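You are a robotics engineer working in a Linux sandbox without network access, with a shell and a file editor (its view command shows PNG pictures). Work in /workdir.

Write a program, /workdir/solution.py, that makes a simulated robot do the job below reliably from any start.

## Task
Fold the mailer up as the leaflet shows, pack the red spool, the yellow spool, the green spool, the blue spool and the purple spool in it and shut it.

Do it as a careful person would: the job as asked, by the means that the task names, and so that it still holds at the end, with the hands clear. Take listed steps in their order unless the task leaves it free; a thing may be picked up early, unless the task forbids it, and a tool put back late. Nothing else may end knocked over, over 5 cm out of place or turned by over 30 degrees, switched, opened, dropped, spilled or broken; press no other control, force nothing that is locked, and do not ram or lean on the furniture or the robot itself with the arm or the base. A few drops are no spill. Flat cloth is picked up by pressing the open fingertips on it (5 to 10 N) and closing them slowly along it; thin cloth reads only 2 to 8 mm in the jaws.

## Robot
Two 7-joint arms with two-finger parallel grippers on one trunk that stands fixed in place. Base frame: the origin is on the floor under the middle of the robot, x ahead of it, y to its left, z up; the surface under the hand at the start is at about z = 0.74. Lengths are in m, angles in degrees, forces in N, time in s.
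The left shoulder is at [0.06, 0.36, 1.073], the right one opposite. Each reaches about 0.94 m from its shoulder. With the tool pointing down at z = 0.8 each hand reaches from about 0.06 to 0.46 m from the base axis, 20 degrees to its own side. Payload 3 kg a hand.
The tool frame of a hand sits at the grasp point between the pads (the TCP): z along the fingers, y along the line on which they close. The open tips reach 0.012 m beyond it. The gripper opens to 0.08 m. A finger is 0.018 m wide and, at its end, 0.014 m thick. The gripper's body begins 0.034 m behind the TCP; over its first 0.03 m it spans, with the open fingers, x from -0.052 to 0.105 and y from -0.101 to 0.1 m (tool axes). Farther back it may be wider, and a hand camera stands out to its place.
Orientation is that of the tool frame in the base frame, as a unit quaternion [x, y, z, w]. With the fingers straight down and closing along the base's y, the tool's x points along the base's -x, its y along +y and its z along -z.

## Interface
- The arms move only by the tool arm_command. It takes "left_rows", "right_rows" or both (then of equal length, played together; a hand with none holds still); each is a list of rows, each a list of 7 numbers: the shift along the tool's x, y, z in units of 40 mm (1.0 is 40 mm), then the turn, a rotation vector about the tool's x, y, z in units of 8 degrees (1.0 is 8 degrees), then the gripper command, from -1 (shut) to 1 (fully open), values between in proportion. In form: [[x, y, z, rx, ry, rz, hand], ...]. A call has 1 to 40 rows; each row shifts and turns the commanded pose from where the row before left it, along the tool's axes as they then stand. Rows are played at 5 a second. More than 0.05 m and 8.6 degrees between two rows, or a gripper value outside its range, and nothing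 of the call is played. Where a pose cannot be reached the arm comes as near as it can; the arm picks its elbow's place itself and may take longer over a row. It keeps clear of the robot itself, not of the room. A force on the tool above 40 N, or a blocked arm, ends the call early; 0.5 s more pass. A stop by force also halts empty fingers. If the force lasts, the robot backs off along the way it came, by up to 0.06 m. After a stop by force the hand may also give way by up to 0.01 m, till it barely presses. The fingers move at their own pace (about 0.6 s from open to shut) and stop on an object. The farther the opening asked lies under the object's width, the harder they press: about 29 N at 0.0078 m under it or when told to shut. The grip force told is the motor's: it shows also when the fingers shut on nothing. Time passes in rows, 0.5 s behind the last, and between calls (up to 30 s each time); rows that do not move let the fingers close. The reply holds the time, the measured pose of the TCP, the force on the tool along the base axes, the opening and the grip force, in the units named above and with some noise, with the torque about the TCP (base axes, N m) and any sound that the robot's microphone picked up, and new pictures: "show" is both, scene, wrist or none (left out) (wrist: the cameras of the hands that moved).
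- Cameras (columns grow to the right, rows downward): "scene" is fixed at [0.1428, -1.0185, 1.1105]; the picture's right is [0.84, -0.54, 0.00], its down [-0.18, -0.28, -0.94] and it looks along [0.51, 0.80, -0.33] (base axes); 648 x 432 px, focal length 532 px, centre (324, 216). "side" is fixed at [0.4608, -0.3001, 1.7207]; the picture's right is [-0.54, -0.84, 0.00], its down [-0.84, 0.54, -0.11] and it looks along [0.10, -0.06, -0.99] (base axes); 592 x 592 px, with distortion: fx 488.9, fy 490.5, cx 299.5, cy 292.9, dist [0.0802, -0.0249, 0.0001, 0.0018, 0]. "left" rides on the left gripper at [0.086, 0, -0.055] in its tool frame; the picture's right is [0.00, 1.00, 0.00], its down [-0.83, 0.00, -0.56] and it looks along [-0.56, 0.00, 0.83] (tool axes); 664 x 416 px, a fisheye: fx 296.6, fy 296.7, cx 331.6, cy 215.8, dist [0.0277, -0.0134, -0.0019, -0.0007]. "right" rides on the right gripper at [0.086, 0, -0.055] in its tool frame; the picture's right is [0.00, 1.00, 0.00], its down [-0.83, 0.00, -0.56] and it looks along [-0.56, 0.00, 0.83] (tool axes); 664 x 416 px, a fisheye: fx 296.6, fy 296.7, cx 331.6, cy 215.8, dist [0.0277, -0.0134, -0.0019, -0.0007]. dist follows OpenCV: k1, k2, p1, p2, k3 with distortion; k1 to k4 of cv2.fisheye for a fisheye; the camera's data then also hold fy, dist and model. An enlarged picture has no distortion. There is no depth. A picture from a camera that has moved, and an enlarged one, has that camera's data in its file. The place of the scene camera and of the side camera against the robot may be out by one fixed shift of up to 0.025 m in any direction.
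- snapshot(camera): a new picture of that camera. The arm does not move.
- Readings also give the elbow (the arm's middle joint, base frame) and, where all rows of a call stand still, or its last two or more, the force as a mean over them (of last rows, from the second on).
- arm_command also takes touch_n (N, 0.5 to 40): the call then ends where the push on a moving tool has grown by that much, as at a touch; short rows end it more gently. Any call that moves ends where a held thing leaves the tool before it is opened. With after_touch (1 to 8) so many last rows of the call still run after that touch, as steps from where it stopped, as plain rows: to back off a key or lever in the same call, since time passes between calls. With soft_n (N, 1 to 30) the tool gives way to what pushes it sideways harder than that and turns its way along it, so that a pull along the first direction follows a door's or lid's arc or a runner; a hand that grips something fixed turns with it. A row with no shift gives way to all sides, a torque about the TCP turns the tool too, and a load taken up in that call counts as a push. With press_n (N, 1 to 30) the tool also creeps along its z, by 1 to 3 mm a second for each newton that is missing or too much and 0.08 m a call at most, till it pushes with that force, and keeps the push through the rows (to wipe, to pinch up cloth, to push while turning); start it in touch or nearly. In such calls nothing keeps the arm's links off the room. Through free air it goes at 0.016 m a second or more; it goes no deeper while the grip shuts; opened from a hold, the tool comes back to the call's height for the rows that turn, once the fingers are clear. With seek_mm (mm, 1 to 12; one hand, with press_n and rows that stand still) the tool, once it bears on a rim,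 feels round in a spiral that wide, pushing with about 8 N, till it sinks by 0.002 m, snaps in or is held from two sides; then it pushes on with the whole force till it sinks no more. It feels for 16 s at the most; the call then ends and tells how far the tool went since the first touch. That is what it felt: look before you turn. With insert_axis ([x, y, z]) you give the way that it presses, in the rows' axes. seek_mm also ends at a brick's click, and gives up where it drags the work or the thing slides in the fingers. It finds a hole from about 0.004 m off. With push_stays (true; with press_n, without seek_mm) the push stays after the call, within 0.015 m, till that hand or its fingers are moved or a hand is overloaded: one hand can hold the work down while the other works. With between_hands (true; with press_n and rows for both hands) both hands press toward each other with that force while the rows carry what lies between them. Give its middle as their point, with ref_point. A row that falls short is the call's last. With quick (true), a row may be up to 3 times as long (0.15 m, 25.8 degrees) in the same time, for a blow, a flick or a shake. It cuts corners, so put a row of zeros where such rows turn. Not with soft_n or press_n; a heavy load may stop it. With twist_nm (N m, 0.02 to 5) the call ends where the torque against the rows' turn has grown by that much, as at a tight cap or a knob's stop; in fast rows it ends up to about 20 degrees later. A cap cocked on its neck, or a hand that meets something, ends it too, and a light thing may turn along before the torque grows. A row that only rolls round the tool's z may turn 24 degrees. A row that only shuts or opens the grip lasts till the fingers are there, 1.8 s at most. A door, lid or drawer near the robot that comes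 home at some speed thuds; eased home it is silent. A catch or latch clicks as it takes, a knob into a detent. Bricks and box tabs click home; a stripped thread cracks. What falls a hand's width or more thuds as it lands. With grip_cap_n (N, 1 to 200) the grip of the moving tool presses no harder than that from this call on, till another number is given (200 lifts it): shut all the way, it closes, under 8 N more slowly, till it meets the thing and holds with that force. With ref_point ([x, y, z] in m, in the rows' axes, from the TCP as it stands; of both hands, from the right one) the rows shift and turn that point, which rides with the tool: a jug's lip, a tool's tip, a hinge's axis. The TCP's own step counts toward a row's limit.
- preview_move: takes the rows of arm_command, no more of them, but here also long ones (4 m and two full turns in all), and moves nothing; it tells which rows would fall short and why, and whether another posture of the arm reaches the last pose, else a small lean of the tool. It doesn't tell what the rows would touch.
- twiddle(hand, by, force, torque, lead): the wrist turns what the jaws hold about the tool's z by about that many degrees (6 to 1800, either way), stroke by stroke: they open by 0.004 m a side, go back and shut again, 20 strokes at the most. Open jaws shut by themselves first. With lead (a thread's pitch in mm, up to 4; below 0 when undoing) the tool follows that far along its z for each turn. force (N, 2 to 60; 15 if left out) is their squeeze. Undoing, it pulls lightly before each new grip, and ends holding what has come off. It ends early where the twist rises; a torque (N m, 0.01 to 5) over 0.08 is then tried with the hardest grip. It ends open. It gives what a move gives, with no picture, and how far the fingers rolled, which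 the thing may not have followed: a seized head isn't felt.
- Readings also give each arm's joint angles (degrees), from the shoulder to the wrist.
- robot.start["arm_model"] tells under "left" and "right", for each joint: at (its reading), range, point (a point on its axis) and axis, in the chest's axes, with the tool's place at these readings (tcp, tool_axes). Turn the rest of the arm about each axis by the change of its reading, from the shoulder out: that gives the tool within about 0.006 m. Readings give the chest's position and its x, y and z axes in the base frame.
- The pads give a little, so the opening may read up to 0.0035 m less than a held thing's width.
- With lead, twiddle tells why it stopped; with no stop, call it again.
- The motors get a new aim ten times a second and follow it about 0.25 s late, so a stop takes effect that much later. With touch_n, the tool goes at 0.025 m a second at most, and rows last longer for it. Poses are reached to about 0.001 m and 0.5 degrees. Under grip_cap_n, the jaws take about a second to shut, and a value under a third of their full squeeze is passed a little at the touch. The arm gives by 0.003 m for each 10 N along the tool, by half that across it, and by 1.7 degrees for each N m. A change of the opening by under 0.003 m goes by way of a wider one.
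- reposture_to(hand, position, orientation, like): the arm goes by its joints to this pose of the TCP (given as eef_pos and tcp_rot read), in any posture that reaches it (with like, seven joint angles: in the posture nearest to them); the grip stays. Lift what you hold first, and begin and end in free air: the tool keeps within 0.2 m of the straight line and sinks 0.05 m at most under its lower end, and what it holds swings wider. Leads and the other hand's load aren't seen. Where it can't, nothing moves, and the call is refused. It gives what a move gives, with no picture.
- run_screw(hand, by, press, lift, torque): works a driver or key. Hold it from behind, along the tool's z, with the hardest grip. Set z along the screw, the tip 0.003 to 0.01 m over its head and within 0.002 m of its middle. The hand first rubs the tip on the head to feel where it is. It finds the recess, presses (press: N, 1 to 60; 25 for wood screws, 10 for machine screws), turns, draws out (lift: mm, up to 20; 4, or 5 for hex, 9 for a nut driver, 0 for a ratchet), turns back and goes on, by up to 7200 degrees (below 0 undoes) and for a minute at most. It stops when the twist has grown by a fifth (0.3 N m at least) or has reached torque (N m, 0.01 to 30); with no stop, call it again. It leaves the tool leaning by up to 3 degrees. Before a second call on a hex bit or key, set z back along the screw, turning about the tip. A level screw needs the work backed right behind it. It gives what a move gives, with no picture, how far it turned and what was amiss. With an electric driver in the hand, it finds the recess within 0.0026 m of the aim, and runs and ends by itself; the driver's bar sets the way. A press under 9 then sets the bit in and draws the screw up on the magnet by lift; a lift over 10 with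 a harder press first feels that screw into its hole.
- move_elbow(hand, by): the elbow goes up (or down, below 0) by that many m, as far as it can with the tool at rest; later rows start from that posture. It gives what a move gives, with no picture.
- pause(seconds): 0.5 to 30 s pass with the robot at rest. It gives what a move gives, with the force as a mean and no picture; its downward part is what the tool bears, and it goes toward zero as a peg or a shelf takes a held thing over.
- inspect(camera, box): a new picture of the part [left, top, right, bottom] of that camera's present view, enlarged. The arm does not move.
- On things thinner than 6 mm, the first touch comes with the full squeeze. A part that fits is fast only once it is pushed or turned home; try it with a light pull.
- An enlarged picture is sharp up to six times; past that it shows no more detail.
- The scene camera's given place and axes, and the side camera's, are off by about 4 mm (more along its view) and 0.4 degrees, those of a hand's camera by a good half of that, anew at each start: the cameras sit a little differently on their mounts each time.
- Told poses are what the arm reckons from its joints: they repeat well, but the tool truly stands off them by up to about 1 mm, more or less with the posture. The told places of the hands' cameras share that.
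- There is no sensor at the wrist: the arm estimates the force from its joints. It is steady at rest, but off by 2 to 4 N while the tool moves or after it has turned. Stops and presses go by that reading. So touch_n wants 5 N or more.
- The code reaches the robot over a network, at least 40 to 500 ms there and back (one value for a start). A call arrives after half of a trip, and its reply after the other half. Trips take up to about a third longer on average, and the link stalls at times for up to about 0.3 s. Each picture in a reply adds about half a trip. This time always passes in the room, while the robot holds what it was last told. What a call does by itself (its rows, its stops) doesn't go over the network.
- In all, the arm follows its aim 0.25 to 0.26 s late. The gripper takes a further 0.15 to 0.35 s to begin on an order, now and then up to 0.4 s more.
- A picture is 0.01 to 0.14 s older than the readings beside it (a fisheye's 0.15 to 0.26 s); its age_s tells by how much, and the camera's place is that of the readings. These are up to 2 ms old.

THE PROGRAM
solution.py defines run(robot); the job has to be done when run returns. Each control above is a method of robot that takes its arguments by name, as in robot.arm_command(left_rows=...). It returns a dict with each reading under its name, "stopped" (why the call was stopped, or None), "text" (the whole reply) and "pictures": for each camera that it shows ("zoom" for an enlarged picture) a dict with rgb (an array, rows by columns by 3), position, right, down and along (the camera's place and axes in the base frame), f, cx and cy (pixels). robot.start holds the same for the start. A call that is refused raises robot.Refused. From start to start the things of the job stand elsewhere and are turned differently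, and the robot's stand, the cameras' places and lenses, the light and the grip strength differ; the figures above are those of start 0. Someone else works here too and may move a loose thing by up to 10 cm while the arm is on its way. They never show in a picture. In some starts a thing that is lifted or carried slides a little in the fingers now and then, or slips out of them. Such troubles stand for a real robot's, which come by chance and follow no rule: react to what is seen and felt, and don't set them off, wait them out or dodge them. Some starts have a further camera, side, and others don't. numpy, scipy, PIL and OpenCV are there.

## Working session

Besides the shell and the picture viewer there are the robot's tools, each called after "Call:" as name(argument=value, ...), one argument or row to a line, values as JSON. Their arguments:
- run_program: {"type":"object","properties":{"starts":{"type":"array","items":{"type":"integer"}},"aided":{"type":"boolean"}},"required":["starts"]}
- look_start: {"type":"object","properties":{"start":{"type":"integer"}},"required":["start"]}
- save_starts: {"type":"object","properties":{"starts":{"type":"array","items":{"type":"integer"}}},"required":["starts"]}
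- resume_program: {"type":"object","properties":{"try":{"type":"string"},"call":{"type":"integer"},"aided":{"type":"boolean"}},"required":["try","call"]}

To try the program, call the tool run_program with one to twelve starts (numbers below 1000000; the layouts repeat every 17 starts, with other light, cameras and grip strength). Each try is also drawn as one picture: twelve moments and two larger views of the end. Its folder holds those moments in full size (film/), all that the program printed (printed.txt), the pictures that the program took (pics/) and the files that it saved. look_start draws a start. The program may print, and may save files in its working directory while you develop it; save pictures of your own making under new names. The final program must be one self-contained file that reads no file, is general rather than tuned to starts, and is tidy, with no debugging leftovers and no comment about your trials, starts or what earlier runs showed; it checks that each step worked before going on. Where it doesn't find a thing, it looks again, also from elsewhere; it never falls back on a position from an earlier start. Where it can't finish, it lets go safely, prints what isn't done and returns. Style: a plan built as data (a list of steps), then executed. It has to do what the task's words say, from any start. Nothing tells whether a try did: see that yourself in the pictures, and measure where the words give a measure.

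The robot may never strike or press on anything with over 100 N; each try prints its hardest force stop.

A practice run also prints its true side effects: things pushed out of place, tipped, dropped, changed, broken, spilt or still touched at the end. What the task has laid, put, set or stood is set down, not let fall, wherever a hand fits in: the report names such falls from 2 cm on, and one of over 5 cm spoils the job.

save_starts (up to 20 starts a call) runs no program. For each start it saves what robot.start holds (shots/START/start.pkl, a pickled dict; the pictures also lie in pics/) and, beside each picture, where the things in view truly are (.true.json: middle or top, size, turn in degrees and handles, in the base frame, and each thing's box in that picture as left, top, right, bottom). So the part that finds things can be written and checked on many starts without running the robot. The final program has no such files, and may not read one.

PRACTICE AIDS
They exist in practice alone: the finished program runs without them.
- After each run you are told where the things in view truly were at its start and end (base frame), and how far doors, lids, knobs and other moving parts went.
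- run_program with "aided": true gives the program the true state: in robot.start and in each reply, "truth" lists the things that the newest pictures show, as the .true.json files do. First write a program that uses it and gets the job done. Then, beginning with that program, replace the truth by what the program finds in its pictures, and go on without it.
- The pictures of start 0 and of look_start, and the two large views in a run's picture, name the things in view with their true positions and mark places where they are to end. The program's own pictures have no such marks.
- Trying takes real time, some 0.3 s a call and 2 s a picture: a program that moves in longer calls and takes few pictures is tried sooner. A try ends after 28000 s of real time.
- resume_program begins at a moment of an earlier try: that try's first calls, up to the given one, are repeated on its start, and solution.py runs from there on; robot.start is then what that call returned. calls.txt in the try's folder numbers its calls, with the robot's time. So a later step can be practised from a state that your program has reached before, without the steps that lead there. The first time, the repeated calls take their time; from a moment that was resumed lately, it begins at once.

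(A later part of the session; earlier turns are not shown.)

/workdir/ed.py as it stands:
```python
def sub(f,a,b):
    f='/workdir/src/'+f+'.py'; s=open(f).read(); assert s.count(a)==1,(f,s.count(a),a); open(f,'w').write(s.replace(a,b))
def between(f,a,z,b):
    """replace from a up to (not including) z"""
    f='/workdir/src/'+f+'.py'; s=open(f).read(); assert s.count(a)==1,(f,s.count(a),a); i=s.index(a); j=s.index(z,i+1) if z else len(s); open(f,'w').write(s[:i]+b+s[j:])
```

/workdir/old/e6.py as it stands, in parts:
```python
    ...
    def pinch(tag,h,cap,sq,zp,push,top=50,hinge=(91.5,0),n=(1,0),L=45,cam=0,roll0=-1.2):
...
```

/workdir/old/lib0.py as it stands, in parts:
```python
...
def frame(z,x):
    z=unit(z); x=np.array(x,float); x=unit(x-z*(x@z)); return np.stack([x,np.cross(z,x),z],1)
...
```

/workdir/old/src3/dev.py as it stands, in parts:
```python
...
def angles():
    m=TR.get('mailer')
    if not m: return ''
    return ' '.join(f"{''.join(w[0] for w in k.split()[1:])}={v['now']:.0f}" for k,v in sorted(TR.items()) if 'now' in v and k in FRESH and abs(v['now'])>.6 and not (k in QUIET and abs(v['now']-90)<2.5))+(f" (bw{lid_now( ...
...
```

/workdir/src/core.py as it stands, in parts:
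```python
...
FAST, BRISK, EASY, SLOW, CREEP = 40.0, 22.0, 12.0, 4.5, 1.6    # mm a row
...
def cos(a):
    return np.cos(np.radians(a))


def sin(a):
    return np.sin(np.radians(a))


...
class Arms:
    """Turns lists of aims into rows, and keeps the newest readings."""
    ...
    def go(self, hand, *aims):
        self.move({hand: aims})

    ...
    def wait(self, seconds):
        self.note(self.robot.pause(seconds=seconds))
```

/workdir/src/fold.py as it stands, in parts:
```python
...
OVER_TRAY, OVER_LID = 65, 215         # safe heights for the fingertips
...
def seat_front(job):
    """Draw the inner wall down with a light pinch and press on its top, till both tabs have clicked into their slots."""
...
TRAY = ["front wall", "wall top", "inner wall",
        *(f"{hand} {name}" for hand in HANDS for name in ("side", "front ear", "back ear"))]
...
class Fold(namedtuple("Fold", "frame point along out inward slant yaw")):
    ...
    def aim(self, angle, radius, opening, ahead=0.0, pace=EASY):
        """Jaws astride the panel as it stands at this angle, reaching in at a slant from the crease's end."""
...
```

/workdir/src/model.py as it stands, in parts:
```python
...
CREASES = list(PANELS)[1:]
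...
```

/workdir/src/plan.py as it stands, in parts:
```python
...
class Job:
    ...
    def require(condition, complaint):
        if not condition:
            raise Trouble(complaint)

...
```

Call:
run_program(
  starts=[100,101,103,104,106,107],
  aided=true,
)

```text
start 100: the program ran to its end; ended at 492 s after 252 calls; force stops 0; side effects: none; picture: runs/055_start100/film.png
truly, at the start (base frame, m): mailer middle [0.524, -0.366, 0.741], turned -94.0 degrees; red spool middle [0.421, -0.538, 0.751], turned 90.0 degrees; mailer inside top [0.525, -0.366, 0.743], turned -94.0 degrees; yellow spool middle [0.639, -0.544, 0.751], turned -153.0 degrees; green spool middle [0.516, -0.542, 0.751], turned 96.0 degrees; blue spool middle [0.607, -0.081, 0.751], turned 100.0 degrees; purple spool middle [0.536, -0.123, 0.751], turned -163.0 degrees; mailer right front ear middle [0.424, -0.473, 0.741], turned to -0.0 degrees (shut 90.0, open 0.0); mailer wall top middle [0.409, -0.358, 0.741], turned to -0.0 degrees (shut 90.0, open 0.0); mailer inner wall middle [0.384, -0.356, 0.741], turned to 0.0 degrees (shut 90.0, open 0.0); mailer front wall middle [0.435, -0.36, 0.741], turned to -0.0 degrees (shut 90.0, open 0.0); mailer right side middle [0.516, -0.48, 0.741], turned to 0.0 degrees (shut 90.0, open 0.0); mailer left front ear middle [0.44, -0.246, 0.741], turned to -0.0 degrees (shut 90.0, open 0.0); mailer right back ear middle [0.604, -0.485, 0.741], turned to 0.0 degrees (shut 90.0, open 0.0); mailer left side middle [0.532, -0.252, 0.741], turned to 0.0 degrees (shut 90.0, open 0.0); mailer back wall middle [0.613, -0.372, 0.741], turned to -0.0 degrees (shut 90.0, open 0.0)
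truly, at the end (base frame, m): mailer middle [0.475, -0.182, 0.741], turned -96.0 degrees; red spool middle [0.475, -0.131, 0.754], turned 84.0 degrees; mailer inside top [0.477, -0.183, 0.743], turned -96.0 degrees; yellow spool middle [0.639, -0.544, 0.751], turned -153.0 degrees; green spool middle [0.715, -0.547, 0.751], turned 97.0 degrees; blue spool middle [0.606, 0.028, 0.751], turned 100.0 degrees; purple spool middle [0.531, 0.028, 0.751], turned -163.0 degrees; folded blue t-shirt middle [0.786, 0.116, 0.77], turned -89.0 degrees; mailer left lid wing middle [0.621, -0.1, 0.825], turned to 57.5 degrees (shut 90.0, open 0.0); folded yellow t-shirt middle [0.791, 0.122, 0.75], turned -91.0 degrees; mailer left side middle [0.484, -0.091, 0.764], turned to 88.8 degrees (shut 90.0, open 0.0); mailer right lid wing middle [0.601, -0.279, 0.827], turned to 103.5 degrees (shut 90.0, open 0.0); mailer left back ear middle [0.545, -0.123, 0.764], turned to 88.3 degrees (shut 90.0, open 0.0); mailer left front ear middle [0.418, -0.113, 0.765], turned to 89.6 degrees (shut 90.0, open 0.0); dobby lag middle [0.285, -0.77, 0.747], turned -180.0 degrees; mailer right side middle [0.466, -0.274, 0.764], turned to 88.8 degrees (shut 90.0, open 0.0)
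truly, parts that move: mailer right front ear turns from 90 (shut) to 0 (open) degrees: -0 at the start, -12.6 to 134.8 on the way, 89.6 at the end; mailer wall top turns from 90 (shut) to 0 (open) degrees: -0 at the start, -0 to 97.9 on the way, 83.1 at the end; mailer inner wall turns from 90 (shut) to 0 (open) degrees: 0 at the start, -1.4 to 107.7 on the way, 95.9 at the end; mailer front wall turns from 90 (shut) to 0 (open) degrees: -0 at the start, -0 to 90.5 on the way, 89.4 at the end; mailer right side turns from 90 (shut) to 0 (open) degrees: 0 at the start, -0.3 to 140.5 on the way, 88.8 at the end; mailer left front ear turns from 90 (shut) to 0 (open) degrees: -0 at the start, -10.1 to 132.4 on the way, 89.6 at the end; mailer right back ear turns from 90 (shut) to 0 (open) degrees: 0 at the start, -12.6 to 160.6 on the way, 89.2 at the end; mailer left side turns from 90 (shut) to 0 (open) degrees: 0 at the start, -0.2 to 139.3 on the way, 88.8 at the end

start 101: the program ran to its end; ended at 82 s after 46 calls; force stops 0; side effects: knit pile was pushed out of place; shade heather is still touched; picture: runs/055_start101/film.png
truly, at the start (base frame, m): mailer middle [0.546, -0.307, 0.742], turned 69.0 degrees; red spool middle [0.652, -0.541, 0.751], turned 47.0 degrees; mailer inside top [0.545, -0.306, 0.743], turned 69.0 degrees; yellow spool middle [0.749, -0.528, 0.751], turned 97.0 degrees; green spool middle [0.534, -0.51, 0.751], turned 39.0 degrees; blue spool middle [0.59, -0.087, 0.751], turned -104.0 degrees; purple spool middle [0.785, -0.151, 0.751], turned -111.0 degrees; mailer right back ear middle [0.504, -0.169, 0.742], turned to 0.0 degrees (shut 90.0, open 0.0); mailer right side middle [0.587, -0.2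, 0.742], turned to -0.0 degrees (shut 90.0, open 0.0); mailer left back ear middle [0.423, -0.382, 0.742], turned to 0.0 degrees (shut 90.0, open 0.0); mailer left side middle [0.505, -0.413, 0.742], turned to -0.0 degrees (shut 90.0, open 0.0); mailer right lid wing middle [0.419, -0.147, 0.741], turned to 0.0 degrees (shut 90.0, open 0.0); mailer right front ear middle [0.672, -0.233, 0.742], turned to -0.0 degrees (shut 90.0, open 0.0); mailer left lid wing middle [0.345, -0.341, 0.741], turned to 0.0 degrees (shut 90.0, open 0.0); mailer left front ear middle [0.591, -0.446, 0.742], turned to -0.0 degrees (shut 90.0, open 0.0); mailer back wall middle [0.463, -0.275, 0.742], turned to -0.0 degrees (shut 90.0, open 0.0)
truly, at the end (base frame, m): mailer middle [0.546, -0.307, 0.742], turned 69.0 degrees; red spool middle [0.652, -0.541, 0.751], turned 47.0 degrees; mailer inside top [0.545, -0.306, 0.743], turned 69.0 degrees; yellow spool middle [0.749, -0.528, 0.751], turned 97.0 degrees; green spool middle [0.534, -0.51, 0.751], turned 39.0 degrees; blue spool middle [0.614, 0.075, 0.751], turned -104.0 degrees; purple spool middle [0.636, 0.139, 0.784], turned -111.0 degrees; folded blue t-shirt middle [0.778, 0.12, 0.77], turned -134.0 degrees; folded yellow t-shirt middle [0.787, 0.085, 0.75], turned -104.0 degrees; mailer right back ear middle [0.504, -0.169, 0.742], turned to 0.0 degrees (shut 90.0, open 0.0); mailer right side middle [0.587, -0.2, 0.742], turned to -0.0 degrees (shut 90.0, open 0.0); mailer right lid wing middle [0.419, -0.147, 0.741], turned to 0.0 degrees (shut 90.0, open 0.0); mailer right front ear middle [0.672, -0.233, 0.742], turned to -0.0 degrees (shut 90.0, open 0.0)
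truly, parts that move: mailer right back ear turns from 90 (shut) to 0 (open) degrees: 0 at the start, 0 to 0 on the way, 0 at the end; mailer right side turns from 90 (shut) to 0 (open) degrees: -0 at the start, -0 to -0 on the way, -0 at the end; mailer left back ear turns from 90 (shut) to 0 (open) degrees: 0 at the start, 0 to 0 on the way, 0 at the end; mailer left side turns from 90 (shut) to 0 (open) degrees: -0 at the start, -0 to -0 on the way, -0 at the end; mailer right lid wing turns from 90 (shut) to 0 (open) degrees: 0 at the start, 0 to 0 on the way, 0 at the end; mailer right front ear turns from 90 (shut) to 0 (open) degrees: -0 at the start, -0 to -0 on the way, -0 at the end; mailer left lid wing turns from 90 (shut) to 0 (open) degrees: 0 at the start, 0 to 0 on the way, 0 at the end; mailer left front ear turns from 90 (shut) to 0 (open) degrees: -0 at the start, -0 to -0 on the way, -0 at the end

start 103: the program ran to its end; ended at 524 s after 269 calls; force stops 0; side effects: none; picture: runs/055_start103/film.png
truly, at the start (base frame, m): mailer middle [0.451, -0.36, 0.741], turned -119.0 degrees; red spool middle [0.606, -0.561, 0.753], turned 113.0 degrees; mailer inside top [0.453, -0.361, 0.743], turned -119.0 degrees; yellow spool middle [0.468, -0.573, 0.751], turned 100.0 degrees; green spool middle [0.375, -0.566, 0.751], turned -72.0 degrees; blue spool middle [0.711, -0.266, 0.751], turned 133.0 degrees; purple spool middle [0.515, -0.151, 0.751], turned 114.0 degrees; folded blue t-shirt middle [0.686, 0.066, 0.77], turned -89.0 degrees; folded yellow t-shirt middle [0.691, 0.072, 0.75], turned -91.0 degrees; mailer left front ear middle [0.427, -0.216, 0.741], turned to -0.0 degrees (shut 90.0, open 0.0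); mailer right side middle [0.395, -0.46, 0.741], turned to 0.0 degrees (shut 90.0, open 0.0); mailer right front ear middle [0.315, -0.415, 0.741], turned to -0.0 degrees (shut 90.0, open 0.0); mailer left side middle [0.507, -0.261, 0.741], turned to -0.0 degrees (shut 90.0, open 0.0); mailer right back ear middle [0.472, -0.503, 0.741], turned to 0.0 degrees (shut 90.0, open 0.0); mailer front wall middle [0.373, -0.317, 0.741], turned to -0.0 degrees (shut 90.0, open 0.0); mailer left back ear middle [0.584, -0.305, 0.741], turned to 0.0 degrees (shut 90.0, open 0.0)
truly, at the end (base frame, m): mailer middle [0.477, -0.179, 0.741], turned -92.0 degrees; red spool middle [0.472, -0.129, 0.754], turned 110.0 degrees; mailer inside top [0.478, -0.179, 0.743], turned -92.0 degrees; yellow spool middle [0.47, -0.177, 0.754], turned 98.0 degrees; green spool middle [0.467, -0.231, 0.754], turned -74.0 degrees; blue spool middle [0.508, -0.212, 0.754], turned 71.0 degrees; purple spool middle [0.515, -0.147, 0.754], turned -127.0 degrees; folded blue t-shirt middle [0.686, 0.066, 0.77], turned -89.0 degrees; folded yellow t-shirt middle [0.691, 0.072, 0.75], turned -91.0 degrees; mailer left lid wing middle [0.483, -0.077, 0.792], turned to -18.6 degrees (shut 90.0, open 0.0); mailer left side middle [0.48, -0.087, 0.764], turned to 89.0 degrees (shut 90.0, open 0.0); mailer left back ear middle [0.543, -0.115, 0.764], turned to 89.5 degrees (shut 90.0, open 0.0); mailer left front ear middle [0.416, -0.113, 0.765], turned to 89.6 degrees (shut 90.0, open 0.0); leaflet middle [0.881, -0.368, 0.873], turned -92.0 degrees; mailer right side middle [0.473, -0.271, 0.764], turned to 89.1 degrees (shut 90.0, open 0.0); mailer lid middle [0.482, -0.179, 0.787], turned to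 90.1 degrees (shut 90.0, open 0.0)
truly, parts that move: mailer left front ear turns from 90 (shut) to 0 (open) degrees: -0 at the start, -9.6 to 133.9 on the way, 89.6 at the end; mailer right side turns from 90 (shut) to 0 (open) degrees: 0 at the start, -0.2 to 138.4 on the way, 89.1 at the end; mailer right front ear turns from 90 (shut) to 0 (open) degrees: -0 at the start, -8.3 to 128.8 on the way, 89.6 at the end; mailer left side turns from 90 (shut) to 0 (open) degrees: -0 at the start, -0.2 to 139 on the way, 89 at the end; mailer right back ear turns from 90 (shut) to 0 (open) degrees: 0 at the start, -8.3 to 159.9 on the way, 89.6 at the end; mailer front wall turns from 90 (shut) to 0 (open) degrees: -0 at the start, -0 to 90.5 on the way, 89.4 at the end; mailer left back ear turns from 90 (shut) to 0 (open) degrees: 0 at the start, -9.6 to 159.7 on the way, 89.5 at the end; mailer back wall turns from 90 (shut) to 0 (open) degrees: -0 at the start, -0.3 to 90.7 on the way, 89.9 at the end

start 104: the program ran to its end; ended at 596 s after 320 calls; force stops 0; side effects: none; picture: runs/055_start104/film.png
truly, at the start (base frame, m): mailer middle [0.544, -0.447, 0.741], turned -123.0 degrees; red spool middle [0.377, -0.587, 0.751], turned -136.0 degrees; mailer inside top [0.546, -0.448, 0.743], turned -123.0 degrees; yellow spool middle [0.449, -0.624, 0.751], turned 61.0 degrees; green spool middle [0.522, -0.638, 0.751], turned -19.0 degrees; blue spool middle [0.675, -0.292, 0.751], turned 77.0 degrees; purple spool middle [0.587, -0.195, 0.751], turned 102.0 degrees; mailer right front ear middle [0.405, -0.492, 0.741], turned to -0.0 degrees (shut 90.0, open 0.0); mailer right side middle [0.482, -0.543, 0.741], turned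 to 0.0 degrees (shut 90.0, open 0.0); mailer front wall middle [0.47, -0.398, 0.741], turned to -0.0 degrees (shut 90.0, open 0.0); mailer wall top middle [0.448, -0.384, 0.741], turned to -0.0 degrees (shut 90.0, open 0.0); mailer inner wall middle [0.427, -0.37, 0.741], turned to 0.0 degrees (shut 90.0, open 0.0); mailer right back ear middle [0.556, -0.591, 0.741], turned to 0.0 degrees (shut 90.0, open 0.0); mailer back wall middle [0.619, -0.496, 0.741], turned to -0.0 degrees (shut 90.0, open 0.0); mailer left front ear middle [0.53, -0.301, 0.741], turned to -0.0 degrees (shut 90.0, open 0.0); mailer left side middle [0.607, -0.351, 0.741], turned to 0.0 degrees (shut 90.0, open 0.0)
truly, at the end (base frame, m): mailer middle [0.477, -0.206, 0.741], turned -95.0 degrees; red spool middle [0.478, -0.154, 0.754], turned -172.0 degrees; mailer inside top [0.479, -0.206, 0.743], turned -95.0 degrees; yellow spool middle [0.472, -0.201, 0.754], turned 56.0 degrees; green spool middle [0.467, -0.254, 0.754], turned -10.0 degrees; blue spool middle [0.511, -0.239, 0.754], turned 147.0 degrees; purple spool middle [0.515, -0.177, 0.754], turned 141.0 degrees; folded blue t-shirt middle [0.736, 0.016, 0.77], turned -89.0 degrees; mailer left lid wing middle [0.489, -0.103, 0.792], turned to -18.6 degrees (shut 90.0, open 0.0); folded yellow t-shirt middle [0.741, 0.022, 0.75], turned -91.0 degrees; mailer left side middle [0.485, -0.114, 0.764], turned to 89.0 degrees (shut 90.0, open 0.0); mailer left back ear middle [0.546, -0.145, 0.764], turned to 89.6 degrees (shut 90.0, open 0.0); mailer right side middle [0.468, -0.297, 0.764], turned to 89.1 degrees (shut 90.0, open 0.0); mailer right back ear middle [0.534, -0.278, 0.764], turned to 89.6 degrees (shut 90.0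, open 0.0); mailer right lid wing middle [0.471, -0.288, 0.77], turned to 103.4 degrees (shut 90.0, open 0.0); mailer left front ear middle [0.42, -0.137, 0.765], turned to 89.6 degrees (shut 90.0, open 0.0)
truly, parts that move: mailer right front ear turns from 90 (shut) to 0 (open) degrees: -0 at the start, -8.4 to 132 on the way, 89.6 at the end; mailer right side turns from 90 (shut) to 0 (open) degrees: 0 at the start, -0.3 to 138.5 on the way, 89.1 at the end; mailer front wall turns from 90 (shut) to 0 (open) degrees: -0 at the start, -0 to 90.5 on the way, 89.4 at the end; mailer wall top turns from 90 (shut) to 0 (open) degrees: -0 at the start, -0 to 98.2 on the way, 84.8 at the end; mailer inner wall turns from 90 (shut) to 0 (open) degrees: 0 at the start, -1.4 to 108.7 on the way, 94.3 at the end; mailer right back ear turns from 90 (shut) to 0 (open) degrees: 0 at the start, -8.4 to 160.6 on the way, 89.6 at the end; mailer back wall turns from 90 (shut) to 0 (open) degrees: -0 at the start, -0.2 to 90.9 on the way, 90 at the end; mailer left front ear turns from 90 (shut) to 0 (open) degrees: -0 at the start, -7.3 to 135.6 on the way, 89.6 at the end

start 106: the program ran to its end; ended at 542 s after 205 calls; force stops 1, the hardest at 40 N; side effects: none; picture: runs/055_start106/film.png
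truly, at the start (base frame, m): mailer middle [0.587, -0.38, 0.741], turned -87.0 degrees; red spool middle [0.352, -0.516, 0.751], turned -60.0 degrees; mailer inside top [0.589, -0.38, 0.743], turned -87.0 degrees; yellow spool middle [0.621, -0.616, 0.751], turned -124.0 degrees; green spool middle [0.451, -0.551, 0.751], turned 124.0 degrees; blue spool middle [0.522, -0.064, 0.751], turned 173.0 degrees; purple spool middle [0.444, -0.237, 0.751], turned -148.0 degrees; mailer right front ear middle [0.502, -0.499, 0.741], turned to -0.0 degrees (shut 90.0, open 0.0); mailer inner wall middle [0.447, -0.388, 0.741], turned to 0.0 degrees (shut 90.0, open 0.0); mailer wall top middle [0.472, -0.387, 0.741], turned to -0.0 degrees (shut 90.0, open 0.0); mailer front wall middle [0.498, -0.385, 0.741], turned to -0.0 degrees (shut 90.0, open 0.0); mailer right side middle [0.594, -0.494, 0.741], turned to 0.0 degrees (shut 90.0, open 0.0); mailer left front ear middle [0.489, -0.271, 0.741], turned to -0.0 degrees (shut 90.0, open 0.0); mailer right back ear middle [0.682, -0.488, 0.741], turned to 0.0 degrees (shut 90.0, open 0.0); mailer back wall middle [0.676, -0.374, 0.741], turned to -0.0 degrees (shut 90.0, open 0.0); mailer left side middle [0.58, -0.266, 0.741], turned to 0.0 degrees (shut 90.0, open 0.0)
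truly, at the end (base frame, m): mailer middle [0.542, -0.195, 0.742], turned -93.0 degrees; red spool middle [0.352, -0.516, 0.751], turned -60.0 degrees; mailer inside top [0.543, -0.196, 0.743], turned -93.0 degrees; yellow spool middle [0.621, -0.616, 0.751], turned -124.0 degrees; green spool middle [0.451, -0.551, 0.751], turned 124.0 degrees; blue spool middle [0.53, 0.028, 0.751], turned 172.0 degrees; purple spool middle [0.424, 0.032, 0.751], turned -147.0 degrees; folded blue t-shirt middle [0.736, 0.066, 0.77], turned -89.0 degrees; folded yellow t-shirt middle [0.741, 0.072, 0.75], turned -91.0 degrees; mailer left side middle [0.546, -0.094, 0.762], turned to 64.6 degrees (shut 90.0, open 0.0); mailer left front ear middle [0.477, -0.117, 0.774], turned to 81.1 degrees (shut 90.0, open 0.0); mailer left back ear middle [0.609, -0.12, 0.773], turned to 89.1 degrees (shut 90.0, open 0.0); mailer right side middle [0.537, -0.297, 0.762], turned to 64.8 degrees (shut 90.0, open 0.0); mailer right back ear middle [0.601, -0.276, 0.773], turned to 88.9 degrees (shut 90.0, open 0.0); mailer right lid wing middle [0.713, -0.307, 0.742], turned to 0.6 degrees (shut 90.0, open 0.0); mailer right front ear middle [0.471, -0.268, 0.774], turned to 82.3 degrees (shut 90.0, open 0.0)
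truly, parts that move: mailer right front ear turns from 90 (shut) to 0 (open) degrees: -0 at the start, -11.2 to 128.2 on the way, 82.3 at the end; mailer inner wall turns from 90 (shut) to 0 (open) degrees: 0 at the start, -1.4 to 110.9 on the way, 94.2 at the end; mailer wall top turns from 90 (shut) to 0 (open) degrees: -0 at the start, -0 to 96.7 on the way, 76.8 at the end; mailer front wall turns from 90 (shut) to 0 (open) degrees: -0 at the start, -0.1 to 90 on the way, 7.1 at the end; mailer right side turns from 90 (shut) to 0 (open) degrees: 0 at the start, -0.1 to 139.8 on the way, 64.8 at the end; mailer left front ear turns from 90 (shut) to 0 (open) degrees: -0 at the start, -9.1 to 118 on the way, 81.1 at the end; mailer right back ear turns from 90 (shut) to 0 (open) degrees: 0 at the start, -11.2 to 159.8 on the way, 88.9 at the end; mailer back wall turns from 90 (shut) to 0 (open) degrees: -0 at the start, -0.5 to 0.2 on the way, -0.5 at the end

start 107: the program ran to its end; ended at 512 s after 258 calls; force stops 0; side effects: none; picture: runs/055_start107/film.png
truly, at the start (base frame, m): mailer middle [0.584, -0.377, 0.741], turned -55.0 degrees; red spool middle [0.468, -0.554, 0.751], turned -71.0 degrees; mailer inside top [0.586, -0.376, 0.743], turned -55.0 degrees; yellow spool middle [0.396, -0.531, 0.751], turned -176.0 degrees; green spool middle [0.587, -0.588, 0.751], turned 91.0 degrees; blue spool middle [0.612, -0.154, 0.751], turned -72.0 degrees; purple spool middle [0.476, -0.188, 0.751], turned -4.0 degrees; mailer left front ear middle [0.444, -0.337, 0.741], turned to -0.0 degrees (shut 90.0, open 0.0); mailer inner wall middle [0.469, -0.458, 0.741], turned to 0.0 degrees (shut 90.0, open 0.0);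 mailer wall top middle [0.49, -0.443, 0.741], turned to -0.0 degrees (shut 90.0, open 0.0); mailer front wall middle [0.511, -0.428, 0.741], turned to -0.0 degrees (shut 90.0, open 0.0); mailer left side middle [0.519, -0.284, 0.741], turned to 0.0 degrees (shut 90.0, open 0.0); mailer left back ear middle [0.591, -0.233, 0.741], turned to 0.0 degrees (shut 90.0, open 0.0); mailer left lid wing middle [0.669, -0.191, 0.741], turned to 0.0 degrees (shut 90.0, open 0.0); folded blue t-shirt middle [0.736, 0.066, 0.77], turned -89.0 degrees; mailer right front ear middle [0.575, -0.523, 0.741], turned to -0.0 degrees (shut 90.0, open 0.0)
truly, at the end (base frame, m): mailer middle [0.463, -0.184, 0.741], turned -91.0 degrees; red spool middle [0.458, -0.133, 0.754], turned -72.0 degrees; mailer inside top [0.465, -0.184, 0.743], turned -91.0 degrees; yellow spool middle [0.458, -0.181, 0.754], turned -175.0 degrees; green spool middle [0.458, -0.233, 0.754], turned 89.0 degrees; blue spool middle [0.5, -0.214, 0.754], turned 48.0 degrees; purple spool middle [0.498, -0.152, 0.754], turned 85.0 degrees; folded blue t-shirt middle [0.736, 0.066, 0.77], turned -89.0 degrees; folded yellow t-shirt middle [0.741, 0.072, 0.75], turned -91.0 degrees; mailer left lid wing middle [0.467, -0.081, 0.792], turned to -18.6 degrees (shut 90.0, open 0.0); mailer left side middle [0.465, -0.092, 0.764], turned to 89.0 degrees (shut 90.0, open 0.0); mailer left back ear middle [0.528, -0.118, 0.764], turned to 89.6 degrees (shut 90.0, open 0.0); mailer left front ear middle [0.401, -0.12, 0.765], turned to 89.6 degrees (shut 90.0, open 0.0); mailer right side middle [0.462, -0.276, 0.764], turned to 89.1 degrees (shut 90.0, open 0.0); mailer right lid wing middle [0.464, -0.267, 0.77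], turned to 103.1 degrees (shut 90.0, open 0.0); mailer right back ear middle [0.526, -0.251, 0.764], turned to 89.6 degrees (shut 90.0, open 0.0)
truly, parts that move: mailer left front ear turns from 90 (shut) to 0 (open) degrees: -0 at the start, -9 to 130.2 on the way, 89.6 at the end; mailer inner wall turns from 90 (shut) to 0 (open) degrees: 0 at the start, -0.2 to 108 on the way, 96.5 at the end; mailer wall top turns from 90 (shut) to 0 (open) degrees: -0 at the start, -0 to 98.2 on the way, 82.5 at the end; mailer front wall turns from 90 (shut) to 0 (open) degrees: -0 at the start, -0 to 90.5 on the way, 89.4 at the end; mailer left side turns from 90 (shut) to 0 (open) degrees: 0 at the start, -0.1 to 138.8 on the way, 89 at the end; mailer left back ear turns from 90 (shut) to 0 (open) degrees: 0 at the start, -9 to 160.2 on the way, 89.6 at the end; mailer left lid wing turns from 90 (shut) to 0 (open) degrees: 0 at the start, -18.6 to 120.1 on the way, -18.6 at the end; mailer right front ear turns from 90 (shut) to 0 (open) degrees: -0 at the start, -8.8 to 131.7 on the way, 89.6 at the end
```

```bash
cd /workdir; ./tr 055 0 8 | cut -c1-200; ./lg 055_start107 | sed -n '/## fold the wings/,/## pack the red/p' | cut -c1-170
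```

```text
== 055_start100
TROUBLE Couldn't fold the right side up: the right side doesn't stand [('fold_side', 655), ('require', 1161)]
TROUBLE Couldn't pack the yellow spool: the yellow spool isn't to be seen [('pack', 1016), ('pick', 946), ('require', 1161)]
TROUBLE Couldn't pack the yellow spool: the yellow spool isn't to be seen [('pack', 1016), ('pick', 946), ('require', 1161)]
TROUBLE Couldn't pack the yellow spool: the yellow spool isn't to be seen [('pack', 1016), ('pick', 946), ('require', 1161)]
TROUBLE Not done: pack the yellow spool; pack the green spool; pack the blue spool; pack the purple spool; shut the lid 
== 055_start101
TROUBLE Couldn't bring the blank between the hands: a pose is out of reach [('bring_blank', 1122), ('park', 990), ('put', 972), ('carry', 966), ('move', 163), ('play', 1422), ('play', 181)]
TROUBLE Couldn't bring the blank between the hands: a pose is out of reach [('bring_blank', 1122), ('park', 990), ('put', 972), ('carry', 966), ('move', 163), ('play', 1422), ('play', 181)]
TROUBLE Couldn't bring the blank between the hands: a pose is out of reach [('let_go', 1295), ('put', 972), ('carry', 966), ('move', 163), ('play', 1422), ('play', 181)]
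TROUBLE Not done: bring the blank between the hands; calibrate the cameras; fold the right side up; fold the left side up; fold the left ears in; fold the right ears in 
TROUBLE Couldn't take the hands away: a pose is out of reach [('let_go', 1295), ('put', 972), ('carry', 966), ('move', 163), ('play', 1422), ('play', 181)]
TROUBLE Couldn't take the hands away: a pose is out of reach [('let_go', 1295), ('put', 972), ('carry', 966), ('move', 163), ('play', 1422), ('play', 181)]
TROUBLE Couldn't take the hands away: a pose is out of reach [('let_go', 1295), ('put', 972), ('carry', 966), ('move', 163), ('play', 1422), ('play', 181)]
== 055_start103
== 055_start104
TROUBLE Couldn't pack the green spool: the green spool isn't at its place in the box [('pack', 1022), ('require', 1161)]
== 055_start106
TROUBLE Couldn't fold the right side up: the right side doesn't stand [('fold_side', 655), ('require', 1161)]
TROUBLE Couldn't seat the tabs: the tabs haven't clicked home [('seat_front', 763)]
TROUBLE Couldn't seat the tabs: the tabs haven't clicked home [('seat_front', 763)]
TROUBLE Couldn't seat the tabs: the tabs haven't clicked home [('seat_front', 763)]
TROUBLE Not done: seat the tabs; raise the back wall and the lid; fold the wings and the flap in; pack the red spool; pack the yellow spool; pack the green spool; pack 
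== 055_start107
## fold the wings and the flap in 137 273
 .138 279s 474,-180,1 bw44 l8 t0 | [-113 149 96] F[-1 1 0] o3 j46 | [113 151 96] F[-1 -1 -2] o2 j-17
 .139 284s 474,-180,1 bw43 l9 rw110 t0 | [-113 149 96] F[0 1 1] o3 j45 | [78 131 112] F[-3 1 3] o3 j-51
 .140 287s 473,-180,1 bw43 l9 rw110 t0 | [-113 150 95] F[-1 1 0] o3 j45 | [78 132 112] F[-2 1 3] o2 j-51
 .141 296s 475,-179,2 bw42 l10 rw116 t0 | [-111 150 96] F[-4 0 2] o3 j46 | [82 144 98] F[4 -2 -2] o42 j-16
 .142 298s 474,-178,1 bw43 l9 rw172 t0 | [-112 149 96] F[-5 0 1] o3 j46 | [74 148 97] F[3 -2 -3] o4 j-16
 .143 303s 474,-179,1 bw43 l8 lw113 rw172 t1 | [-78 131 111] F[-3 -1 1] o2 j11 | [73 148 97] F[5 -1 -3] o4 j-16
 .144 306s 474,-179,1 bw43 l8 lw113 rw172 t1 | [-78 131 111] F[-3 -1 1] o2 j11 | [73 148 97] F[5 -1 -3] o4 j-16
 .145 315s 476,-176,-1 bw42 l10 lw120 rw172 t1 | [-80 142 98] F[-6 -0 -0] o42 j49 | [72 149 97] F[4 -2 -3] o4 j-16
 .146 317s 475,-170,-3 bw38 l14 lw114 rw172 t4 | [-71 141 97] F[-2 -3 3] o36 j49 | [71 153 97] F[1 -0 -3] o4 j-16
 .147 326s 475,-169,-3 bw38 l14 f3 lw114 rw104 t3 | [-70 141 97] F[-4 -4 6] o36 j49 | [47 196 149] F[-2 1 -2] o4 j11
 .148 328s 476,-169,-3 bw38 l14 f3 lw114 rw104 t3 | [-70 140 98] F[-3 -4 5] o36 j49 | [47 195 149] F[-2 1 -2] o4 j11
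 .149 332s 476,-168,-4 bw38 l18 f101 lw115 rw104 t4 | [-70 137 97] F[1 -3 5] o36 j49 | [47 155 140] F[-4 -1 -1] o3 j137
 .150 334s 476,-169,-3 bw38 l16 f56 lw116 rw103 t3 | [-69 139 98] F[-1 -2 4] o36 j49 | [48 171 155] F[-4 -1 -3] o3 j57
 .151 337s 467,-183,0 bw38 l9 f59 lw57 rw103 t4 | [-148 149 99] F[-4 1 1] o42 j50 | [43 177 154] F[-0 -3 -1] o3 j56
 .152 339s 467,-182,1 bw38 l8 f51 lw57 rw103 t0 | [-145 152 98] F[-3 1 1] o42 j49 | [47 162 200] F[-1 -3 -2] o25 j55
 .153 344s 467,-182,1 bw38 l8 f51 lw57 rw103 t0 | [-172 76 215] F[1 0 1] o60 j-3 | [170 78 215] F[0 2 -2] o60 j1
 look155 lr 0.81 err [0.6 -1.5 -0.2] 468,-183,1 bw42 l4 f58 ls93 lbe94 lw101 rbe95 rw52
## pack the red spool 155 344
```

```bash
cd /workdir && ./lg 055_start106 | sed -n '/## fold the right side/,/TROUBLE/p' | tail -12 | cut -c1-150;  ./lg 055_start100 | sed -n '/## fold the right side/,/TROUBLE/p' | tail -11 | cut -c1-150; ./lg 055_start106 | sed -n '/## lift the front/,/TROUBLE/p' | cut -c1-150 | tail -n +7 | head -36
```

```text
 look53 lr 0.98 err [1.2 0.6 0.1] 474,-179,0 
 .54 100s 473,-180,0 t0 | [-46 1 9] F[-5 2 -0] o0 j-13 | [152 1 65] F[1 3 -2] o0 j9
 .55 102s 474,-180,0 t0 | [-46 -0 5] F[-9 -3 15] o0 j-13 | [152 0 65] F[2 3 -2] o0 j9
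 look56 r 0.96 err [0.6 1.5 0.1] 475,-179,0 
 .57 104s 474,-180,0 t0 | [-46 0 5] F[-9 -3 14] o0 j-13 | [151 1 5] F[3 3 -1] o0 j16
 .58 106s 474,-180,0 t0 | [-46 0 5] F[-9 -2 14] o0 j-13 | [150 1 0] F[3 0 7] o0 j16
 .59 112s 475,-179,0 rs18 t0 | [-46 1 5] F[-11 -1 14] o0 j-13 | [144 -1 15] F[3 3 -1] o0 j14
 .60 116s 475,-179,0 rs138 rbe-6 rfe-6 t0 | [-46 1 5] F[-10 0 14] o0 j-13 | [75 -1 24] F[10 -3 4] o0 j38
 .61 121s 475,-179,0 rs140 rbe-11 rfe-11 t0 | [-46 1 5] F[-10 0 14] o0 j-13 | [74 -0 23] F[8 -3 4] o0 j38
 .62 123s 475,-179,0 rs81 t0 | [-46 1 5] F[-9 0 14] o0 j-13 | [144 -0 65] F[2 3 -3] o0 j8
 look63 r 0.76 err [0.2 1.8 -0.1] 475,-177,-0 rs42
TROUBLE Couldn't fold the right side up: the right side doesn't stand [('fold_side', 655), ('require', 1161)]
 .55 86s 473,-181,0 t0 | [-47 2 9] F[1 1 1] o0 j-8 | [153 1 65] F[1 -1 3] o0 j4
 .56 88s 473,-181,0 t0 | [-46 1 5] F[-4 -2 19] o0 j-8 | [152 1 65] F[1 -1 5] o0 j4
 look57 r 0.98 err [1.6 0.9 -0.2] 475,-180,-0 
 .58 90s 473,-181,0 t0 | [-46 1 5] F[-4 -2 20] o0 j-8 | [151 1 4] F[2 1 2] o0 j12
 .59 92s 473,-181,0 t0 | [-46 1 5] F[-4 -2 19] o0 j-8 | [150 1 1] F[2 -3 9] o0 j12
 .60 96s 473,-180,0 rs20 t0 | [-46 2 5] F[-6 -1 20] o0 j-8 | [144 1 15] F[1 -2 1] o0 j10
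 .61 100s 473,-180,0 rs138 rbe-7 rfe-7 t0 | [-46 2 5] F[-6 -1 19] o0 j-8 | [75 2 25] F[11 0 7] o0 j31
 .62 105s 473,-180,0 rs140 rbe-13 rfe-13 t0 | [-46 2 5] F[-6 -1 20] o0 j-8 | [74 2 24] F[9 -1 7] o0 j31
 .63 107s 473,-180,0 rs80 t0 | [-46 2 5] F[-7 -0 19] o0 j-8 | [145 0 65] F[3 -1 3] o0 j5
 look64 r 0.63 err [2.3 -0.1 -0.6] 475,-180,-1 rs30
TROUBLE Couldn't fold the right side up: the right side doesn't stand [('fold_side', 655), ('require', 1161)]
 .136 284s 483,-183,-2 lfe66 rs82 rfe72 t0 | [-20 -181 4] F[-4 2 -3] o0 j-36 | [66 30 4] F[4 -2 18] o0 j-77
 .137 286s 483,-183,-2 lfe66 rs82 rfe72 t0 | [-20 -182 0] F[-8 -2 4] o0 j-36 | [66 30 4] F[4 -1 17] o0 j-77
 .138 294s 484,-183,-2 fw10 wt6 lfe66 rs80 rfe72 t0 | [-20 -196 65] F[-4 3 -4] o0 j-30 | [66 30 4] F[4 2 17] o0 j-77
 look139 l 0.95 err [0.8 0.1 -0.2] 485,-183,-2 fw9 wt9 ls75 lfe67 rs80 rfe72
## roll the inner wall over 139 294
 .140 298s 484,-183,-2 ls76 lfe66 rs80 t0 | [-152 1 105] F[-5 3 -2] o0 j-24 | [67 108 107] F[3 4 0] o0 j-58
 look142 lr 0.92 err [0.4 0.4 -0.3] 484,-183,-2 fw12 ls77 lfe68 rs79 rfe72
 .143 302s 484,-183,-2 fw10 wt6 rs80 t0 | [-8 -216 64] F[-4 3 -3] o42 j-32 | [66 108 9] F[3 2 0] o0 j-68
 .144 304s 484,-183,-2 fw10 wt6 rs80 t0 | [-8 -216 65] F[-4 3 -2] o42 j-32 | [66 108 5] F[6 -3 16] o0 j-69
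 look145 l 0.89 err [-0 0.1 -0.3] 484,-183,-2 fw14 ls76 lfe68 rs84 rfe72
 .146 306s 484,-183,-2 fw10 wt6 rs80 t0 | [-8 -210 13] F[-4 1 -1] o42 j-36 | [66 108 5] F[6 -2 16] o0 j-69
 .147 312s 486,-183,-2 fw74 wt68 iw11 lfe97 t0 | [-6 -82 64] F[-4 -0 3] o42 j-30 | [66 108 5] F[5 4 16] o0 j-69
 look149 lr 0.79 err [-0.5 0.6 -0.2] 486,-182,-2 fw75 wt63 iw17 ls75 lfe94 rs82 rfe94
 .150 319s 486,-183,-2 wt97 iw55 t0 | [-7 -53 7] F[-4 -1 -1] o30 j-32 | [66 108 5] F[5 5 15] o0 j-69
 STOP stopped in row 3 (left hand): the held thing left the tool; the commanded pose is now the measured one
 .151 320s 486,-183,-2 wt78 iw81 t0 | [-7 -56 9] F[-4 3 -1] o24 j-33 | [66 108 5] F[3 2 -0] o0 j-69
 .152 323s 486,-183,-2 wt69 iw111 t0 | [-7 -64 6] F[-1 9 -2] o9 j-33 | [66 108 4] F[4 0 21] o0 j-68
## seat the tabs 152 323
 .153 330s 484,-185,-1 fw50 wt51 iw60 lfe81 rfe81 t0 | [-11 -63 64] F[-3 1 -3] o0 j-29 | [66 109 4] F[4 -1 21] o0 j-68
 STOP stopped in row 8 (right hand): the force on the tool passed its limit at 40 N (the readings are from after the stop); the commande
 .154 334s 496,-187,-3 fw13 wt57 iw63 lfe67 rfe72 t0 | [-7 -83 25] F[-5 1 -1] o50 j-30 | [63 103 5] F[4 3 -2] o8 j-68
 .155 335s 497,-187,-3 wt87 iw86 t0 | [-8 -76 11] F[-4 -1 4] o50 j-32 | [62 101 5] F[6 13 16] o0 j-69
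 .156 343s 495,-186,-2 fw10 wt78 iw104 lfe72 rfe77 t0 | [-10 -73 65] F[-5 2 -2] o0 j-29 | [64 100 5] F[5 7 18] o0 j-68
 .157 346s 495,-186,-2 wt80 iw100 lfe70 rfe76 t0 | [-9 -73 10] F[-4 2 2] o50 j-32 | [65 100 5] F[5 7 18] o0 j-68
 .158 354s 494,-186,-2 fw9 wt78 iw104 lfe71 rfe76 t0 | [-9 -72 66] F[-5 1 -4] o0 j-28 | [64 101 5] F[4 6 19] o0 j-68
 .159 357s 494,-186,-2 wt80 iw101 lfe70 rfe76 t0 | [-9 -72 10] F[-7 2 4] o50 j-31 | [64 101 5] F[4 5 20] o0 j-68
 .160 365s 493,-186,-2 fw9 wt77 iw105 lfe70 rfe76 t0 | [-10 -71 66] F[-5 2 -2] o0 j-29 | [64 101 5] F[3 4 21] o0 j-68
 .161 368s 493,-186,-2 wt80 iw101 lfe69 rfe76 t0 | [-9 -71 10] F[-4 2 2] o50 j-32 | [64 101 5] F[3 4 21] o0 j-68
TROUBLE Couldn't seat the tabs: the tabs haven't clicked home [('seat_front', 763)]
```

```bash
cd /workdir && cat > tmp/ex.txt <<'E'
CHUNK.update({'seat the tabs':3})
_show=show
def show(st,fresh=True):
    a=dict(zip(CREASES,st[3:])); f,w,i=a['front wall'],a['wall top'],a['inner wall']
    y=-66.5-45.1*cos(f)-6.9*cos(f+w)-46.5*cos(f+w+i); z=1.4+45.1*sin(f)+6.9*sin(f+w)+46.5*sin(f+w+i)
    return f"{st[0]:.0f} {f} {w} {i} e{a['left front ear']} {a['right front ear']} tab {y:.1f} {z:.1f}"
Arms.travel0=Arms.travel
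_rev=revive
def revive(robot,saved):
    t,m=Arms.travel,Arms.trim; Arms.travel=lambda *a:None; Arms.trim=lambda *a:None
    r=_rev(robot,saved); Arms.travel,Arms.trim=t,m; return r
def after(job):
    arms=job.arms; NOW['step']='seat the tabs'
    def at(z, opening, pace=SLOW,y=-63.5):
        return job.frame.aim((-6, y, z), -90, opening=opening, pace=pace)
    arms.wait(.5)
    arms.go("left", *[at(8, 16)] * 3, *[at(11, 6)] * 5, at(3, 6, CREEP))
    arms.go("left", *[at(3, 0)] * 3, at(0, 0, CREEP))
    arms.go("left", *[at(3, 11)] * 3, *[at(8, 12)] * 3, *[at(11, 6)] * 5, at(3, 6, CREEP))
E
./rs 055_start106 'roll' 0 "$(cat tmp/ex.txt)"
```

```text
resume at call 152
```

Call:
resume_program(
  try="055_start106",
  call=152,
  aided=true,
)

```text
start 106: the program ran to its end; ended at 345 s after 14 calls; force stops 0; side effects: sample box front is still touched; sample box inner is still touched; sample box back is still touched; sample box lid is still touched; picture: runs/056_start106/film.png
truly, at the start (base frame, m): mailer middle [0.587, -0.38, 0.741], turned -87.0 degrees; red spool middle [0.352, -0.516, 0.751], turned -60.0 degrees; mailer inside top [0.589, -0.38, 0.743], turned -87.0 degrees; yellow spool middle [0.621, -0.616, 0.751], turned -124.0 degrees; green spool middle [0.451, -0.551, 0.751], turned 124.0 degrees; blue spool middle [0.522, -0.064, 0.751], turned 173.0 degrees; purple spool middle [0.444, -0.237, 0.751], turned -148.0 degrees; mailer right front ear middle [0.502, -0.499, 0.741], turned to -0.0 degrees (shut 90.0, open 0.0); mailer inner wall middle [0.447, -0.388, 0.741], turned to 0.0 degrees (shut 90.0, open 0.0); mailer wall top middle [0.472, -0.387, 0.741], turned to -0.0 degrees (shut 90.0, open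 0.0); mailer front wall middle [0.498, -0.385, 0.741], turned to -0.0 degrees (shut 90.0, open 0.0); mailer right side middle [0.594, -0.494, 0.741], turned to 0.0 degrees (shut 90.0, open 0.0); mailer left front ear middle [0.489, -0.271, 0.741], turned to -0.0 degrees (shut 90.0, open 0.0); mailer right back ear middle [0.682, -0.488, 0.741], turned to 0.0 degrees (shut 90.0, open 0.0); mailer back wall middle [0.676, -0.374, 0.741], turned to -0.0 degrees (shut 90.0, open 0.0); mailer left side middle [0.58, -0.266, 0.741], turned to 0.0 degrees (shut 90.0, open 0.0)
truly, at the end (base frame, m): mailer middle [0.485, -0.184, 0.742], turned -92.0 degrees; red spool middle [0.352, -0.516, 0.751], turned -60.0 degrees; mailer inside top [0.487, -0.184, 0.743], turned -92.0 degrees; yellow spool middle [0.621, -0.616, 0.751], turned -124.0 degrees; green spool middle [0.451, -0.551, 0.751], turned 124.0 degrees; blue spool middle [0.53, 0.028, 0.751], turned 172.0 degrees; purple spool middle [0.424, 0.032, 0.751], turned -147.0 degrees; mailer front wall middle [0.418, -0.182, 0.764], turned to 89.7 degrees (shut 90.0, open 0.0); mailer inner wall middle [0.425, -0.182, 0.766], turned to 101.0 degrees (shut 90.0, open 0.0); mailer wall top middle [0.422, -0.182, 0.787], turned to 79.5 degrees (shut 90.0, open 0.0); mailer right back ear middle [0.546, -0.252, 0.764], turned to 89.8 degrees (shut 90.0, open 0.0); mailer left front ear middle [0.423, -0.118, 0.765], turned to 89.6 degrees (shut 90.0, open 0.0); mailer right front ear middle [0.42, -0.245, 0.765], turned to 89.6 degrees (shut 90.0, open 0.0); mailer back wall middle [0.574, -0.186, 0.741], turned to -0.1 degrees (shut 90.0, open 0.0); mailer right lid wing middle [0.658, -0.293, 0.742], turned to 0.6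 degrees (shut 90.0, open 0.0); mailer lid middle [0.658, -0.189, 0.742], turned to 0.4 degrees (shut 90.0, open 0.0)
truly, parts that move: mailer right front ear turns from 90 (shut) to 0 (open) degrees: -0 at the start, -11.2 to 128.2 on the way, 89.6 at the end; mailer inner wall turns from 90 (shut) to 0 (open) degrees: 0 at the start, -1.4 to 110.9 on the way, 101 at the end; mailer wall top turns from 90 (shut) to 0 (open) degrees: -0 at the start, -0 to 96.7 on the way, 79.5 at the end; mailer front wall turns from 90 (shut) to 0 (open) degrees: -0 at the start, -0 to 90 on the way, 89.7 at the end; mailer right side turns from 90 (shut) to 0 (open) degrees: 0 at the start, -0.1 to 139.8 on the way, 79.7 at the end; mailer left front ear turns from 90 (shut) to 0 (open) degrees: -0 at the start, -9.1 to 118 on the way, 89.6 at the end; mailer right back ear turns from 90 (shut) to 0 (open) degrees: 0 at the start, -11.2 to 159.8 on the way, 89.8 at the end; mailer back wall turns from 90 (shut) to 0 (open) degrees: -0 at the start, -0.3 to 1.3 on the way, -0.1 at the end
```

```bash
cd /workdir && ./lg 056 | cut -d'|' -f1,2
```

```text
 .153 324s 486 90.0 69.3 110.8 e89.6 89.6 tab -60.1 2.4 t0 | [-7 -63 6] F[-1 9 -1] o9 j-33 
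 .154 326s 485 89.4 71.2 103.2 e89.5 89.5 tab -55.4 2.6 t1 | [-8 -62 8] F[-3 6 -3] o16 j-33 
 .155 328s 485 89.9 71.4 108.7 e89.6 89.6 tab -60.0 2.2 t2 | [-8 -63 10] F[-2 7 -3] o9 j-32 
 .156 329s 485 89.9 71.9 108.3 e89.6 89.6 tab -60.1 2.2 t1 | [-8 -63 8] F[-2 7 -1] o9 j-32 
 .157 331s 485 89.9 73.1 107.2 e89.6 89.6 tab -60.1 2.0 t0 | [-7 -63 6] F[-4 4 1] o9 j-33 
 .158 332s 485 89.8 73.1 107.1 e89.6 89.6 tab -60.1 2.0 t0 | [-7 -63 6] F[-6 3 6] o9 j-33 
 .159 333s 485 89.8 73.1 107.2 e89.6 89.6 tab -60.1 2.0 t0 | [-8 -63 6] F[-6 3 5] o9 j-33 
 .160 334s 485 89.8 73.1 107.2 e89.6 89.6 tab -60.1 2.0 t0 | [-8 -63 5] F[-9 2 14] o9 j-33 
 .161 336s 485 89.6 77.2 102.2 e89.6 89.6 tab -59.3 1.6 t0 | [-8 -63 4] F[-5 5 2] o11 j-33 
 .162 338s 485 89.6 77.8 101.4 e89.6 89.6 tab -59.1 1.5 t0 | [-8 -64 7] F[-3 3 -3] o12 j-32 
 .163 340s 485 89.6 78.5 101.9 e89.6 89.6 tab -60.1 1.4 t1 | [-8 -63 10] F[-4 5 -3] o9 j-32 
 .164 342s 485 89.6 78.6 101.9 e89.6 89.6 tab -60.1 1.4 t1 | [-8 -63 10] F[-4 3 -3] o9 j-32 
 .165 344s 485 89.7 79.4 101.0 e89.6 89.6 tab -60.0 1.3 t0 | [-8 -64 7] F[-6 2 2] o9 j-32 
 .166 345s 485 89.7 79.5 101.0 e89.6 89.6 tab -60.1 1.3 t0 | [-8 -64 7] F[-10 -0 8] o9 j-32 
```

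```bash
cd /workdir && cat > tmp/e.py <<'E'
from ed import *
between('fold','def seat_front','TRAY = [','''def seat_front(job):
    """Work the tabs into their slots, by bearing down on the pinched walls and easing the pinch. Then press them home."""
    arms = job.arms

    def at(z, opening, pace=SLOW):
        return job.frame.aim((-6, -63, z), -90, opening=opening, pace=pace)

    for _ in range(6):
        arms.go("left", *[at(7, 0)] * 4, at(-1, 0, 3), *[at(-1, 11)] * 4, at(7, 11))
        if arms.clicks >= 2:
            break
    arms.go("left", *[at(7, 30)] * 3, at(OVER_TRAY, 30, BRISK), *[at(OVER_TRAY, 0)] * 2, at(54, 0, EASY), at(38, 0))
    arms.go("left", at(OVER_TRAY, 0, EASY))
    job.require(arms.clicks >= 2, "the tabs haven't clicked home")
    job.angles.update(dict.fromkeys(TRAY, 90))


''')
E
PYTHONPATH=. python3 tmp/e.py; sed -i '/^def after/,$d; s/tabs.:3/tabs'"'"':7/' tmp/ex.txt; cp tmp/ex.txt seat_ex.txt; ./rs 055_start106 'roll' 1 "$(cat tmp/ex.txt)"
```

```text
resume at call 152
```

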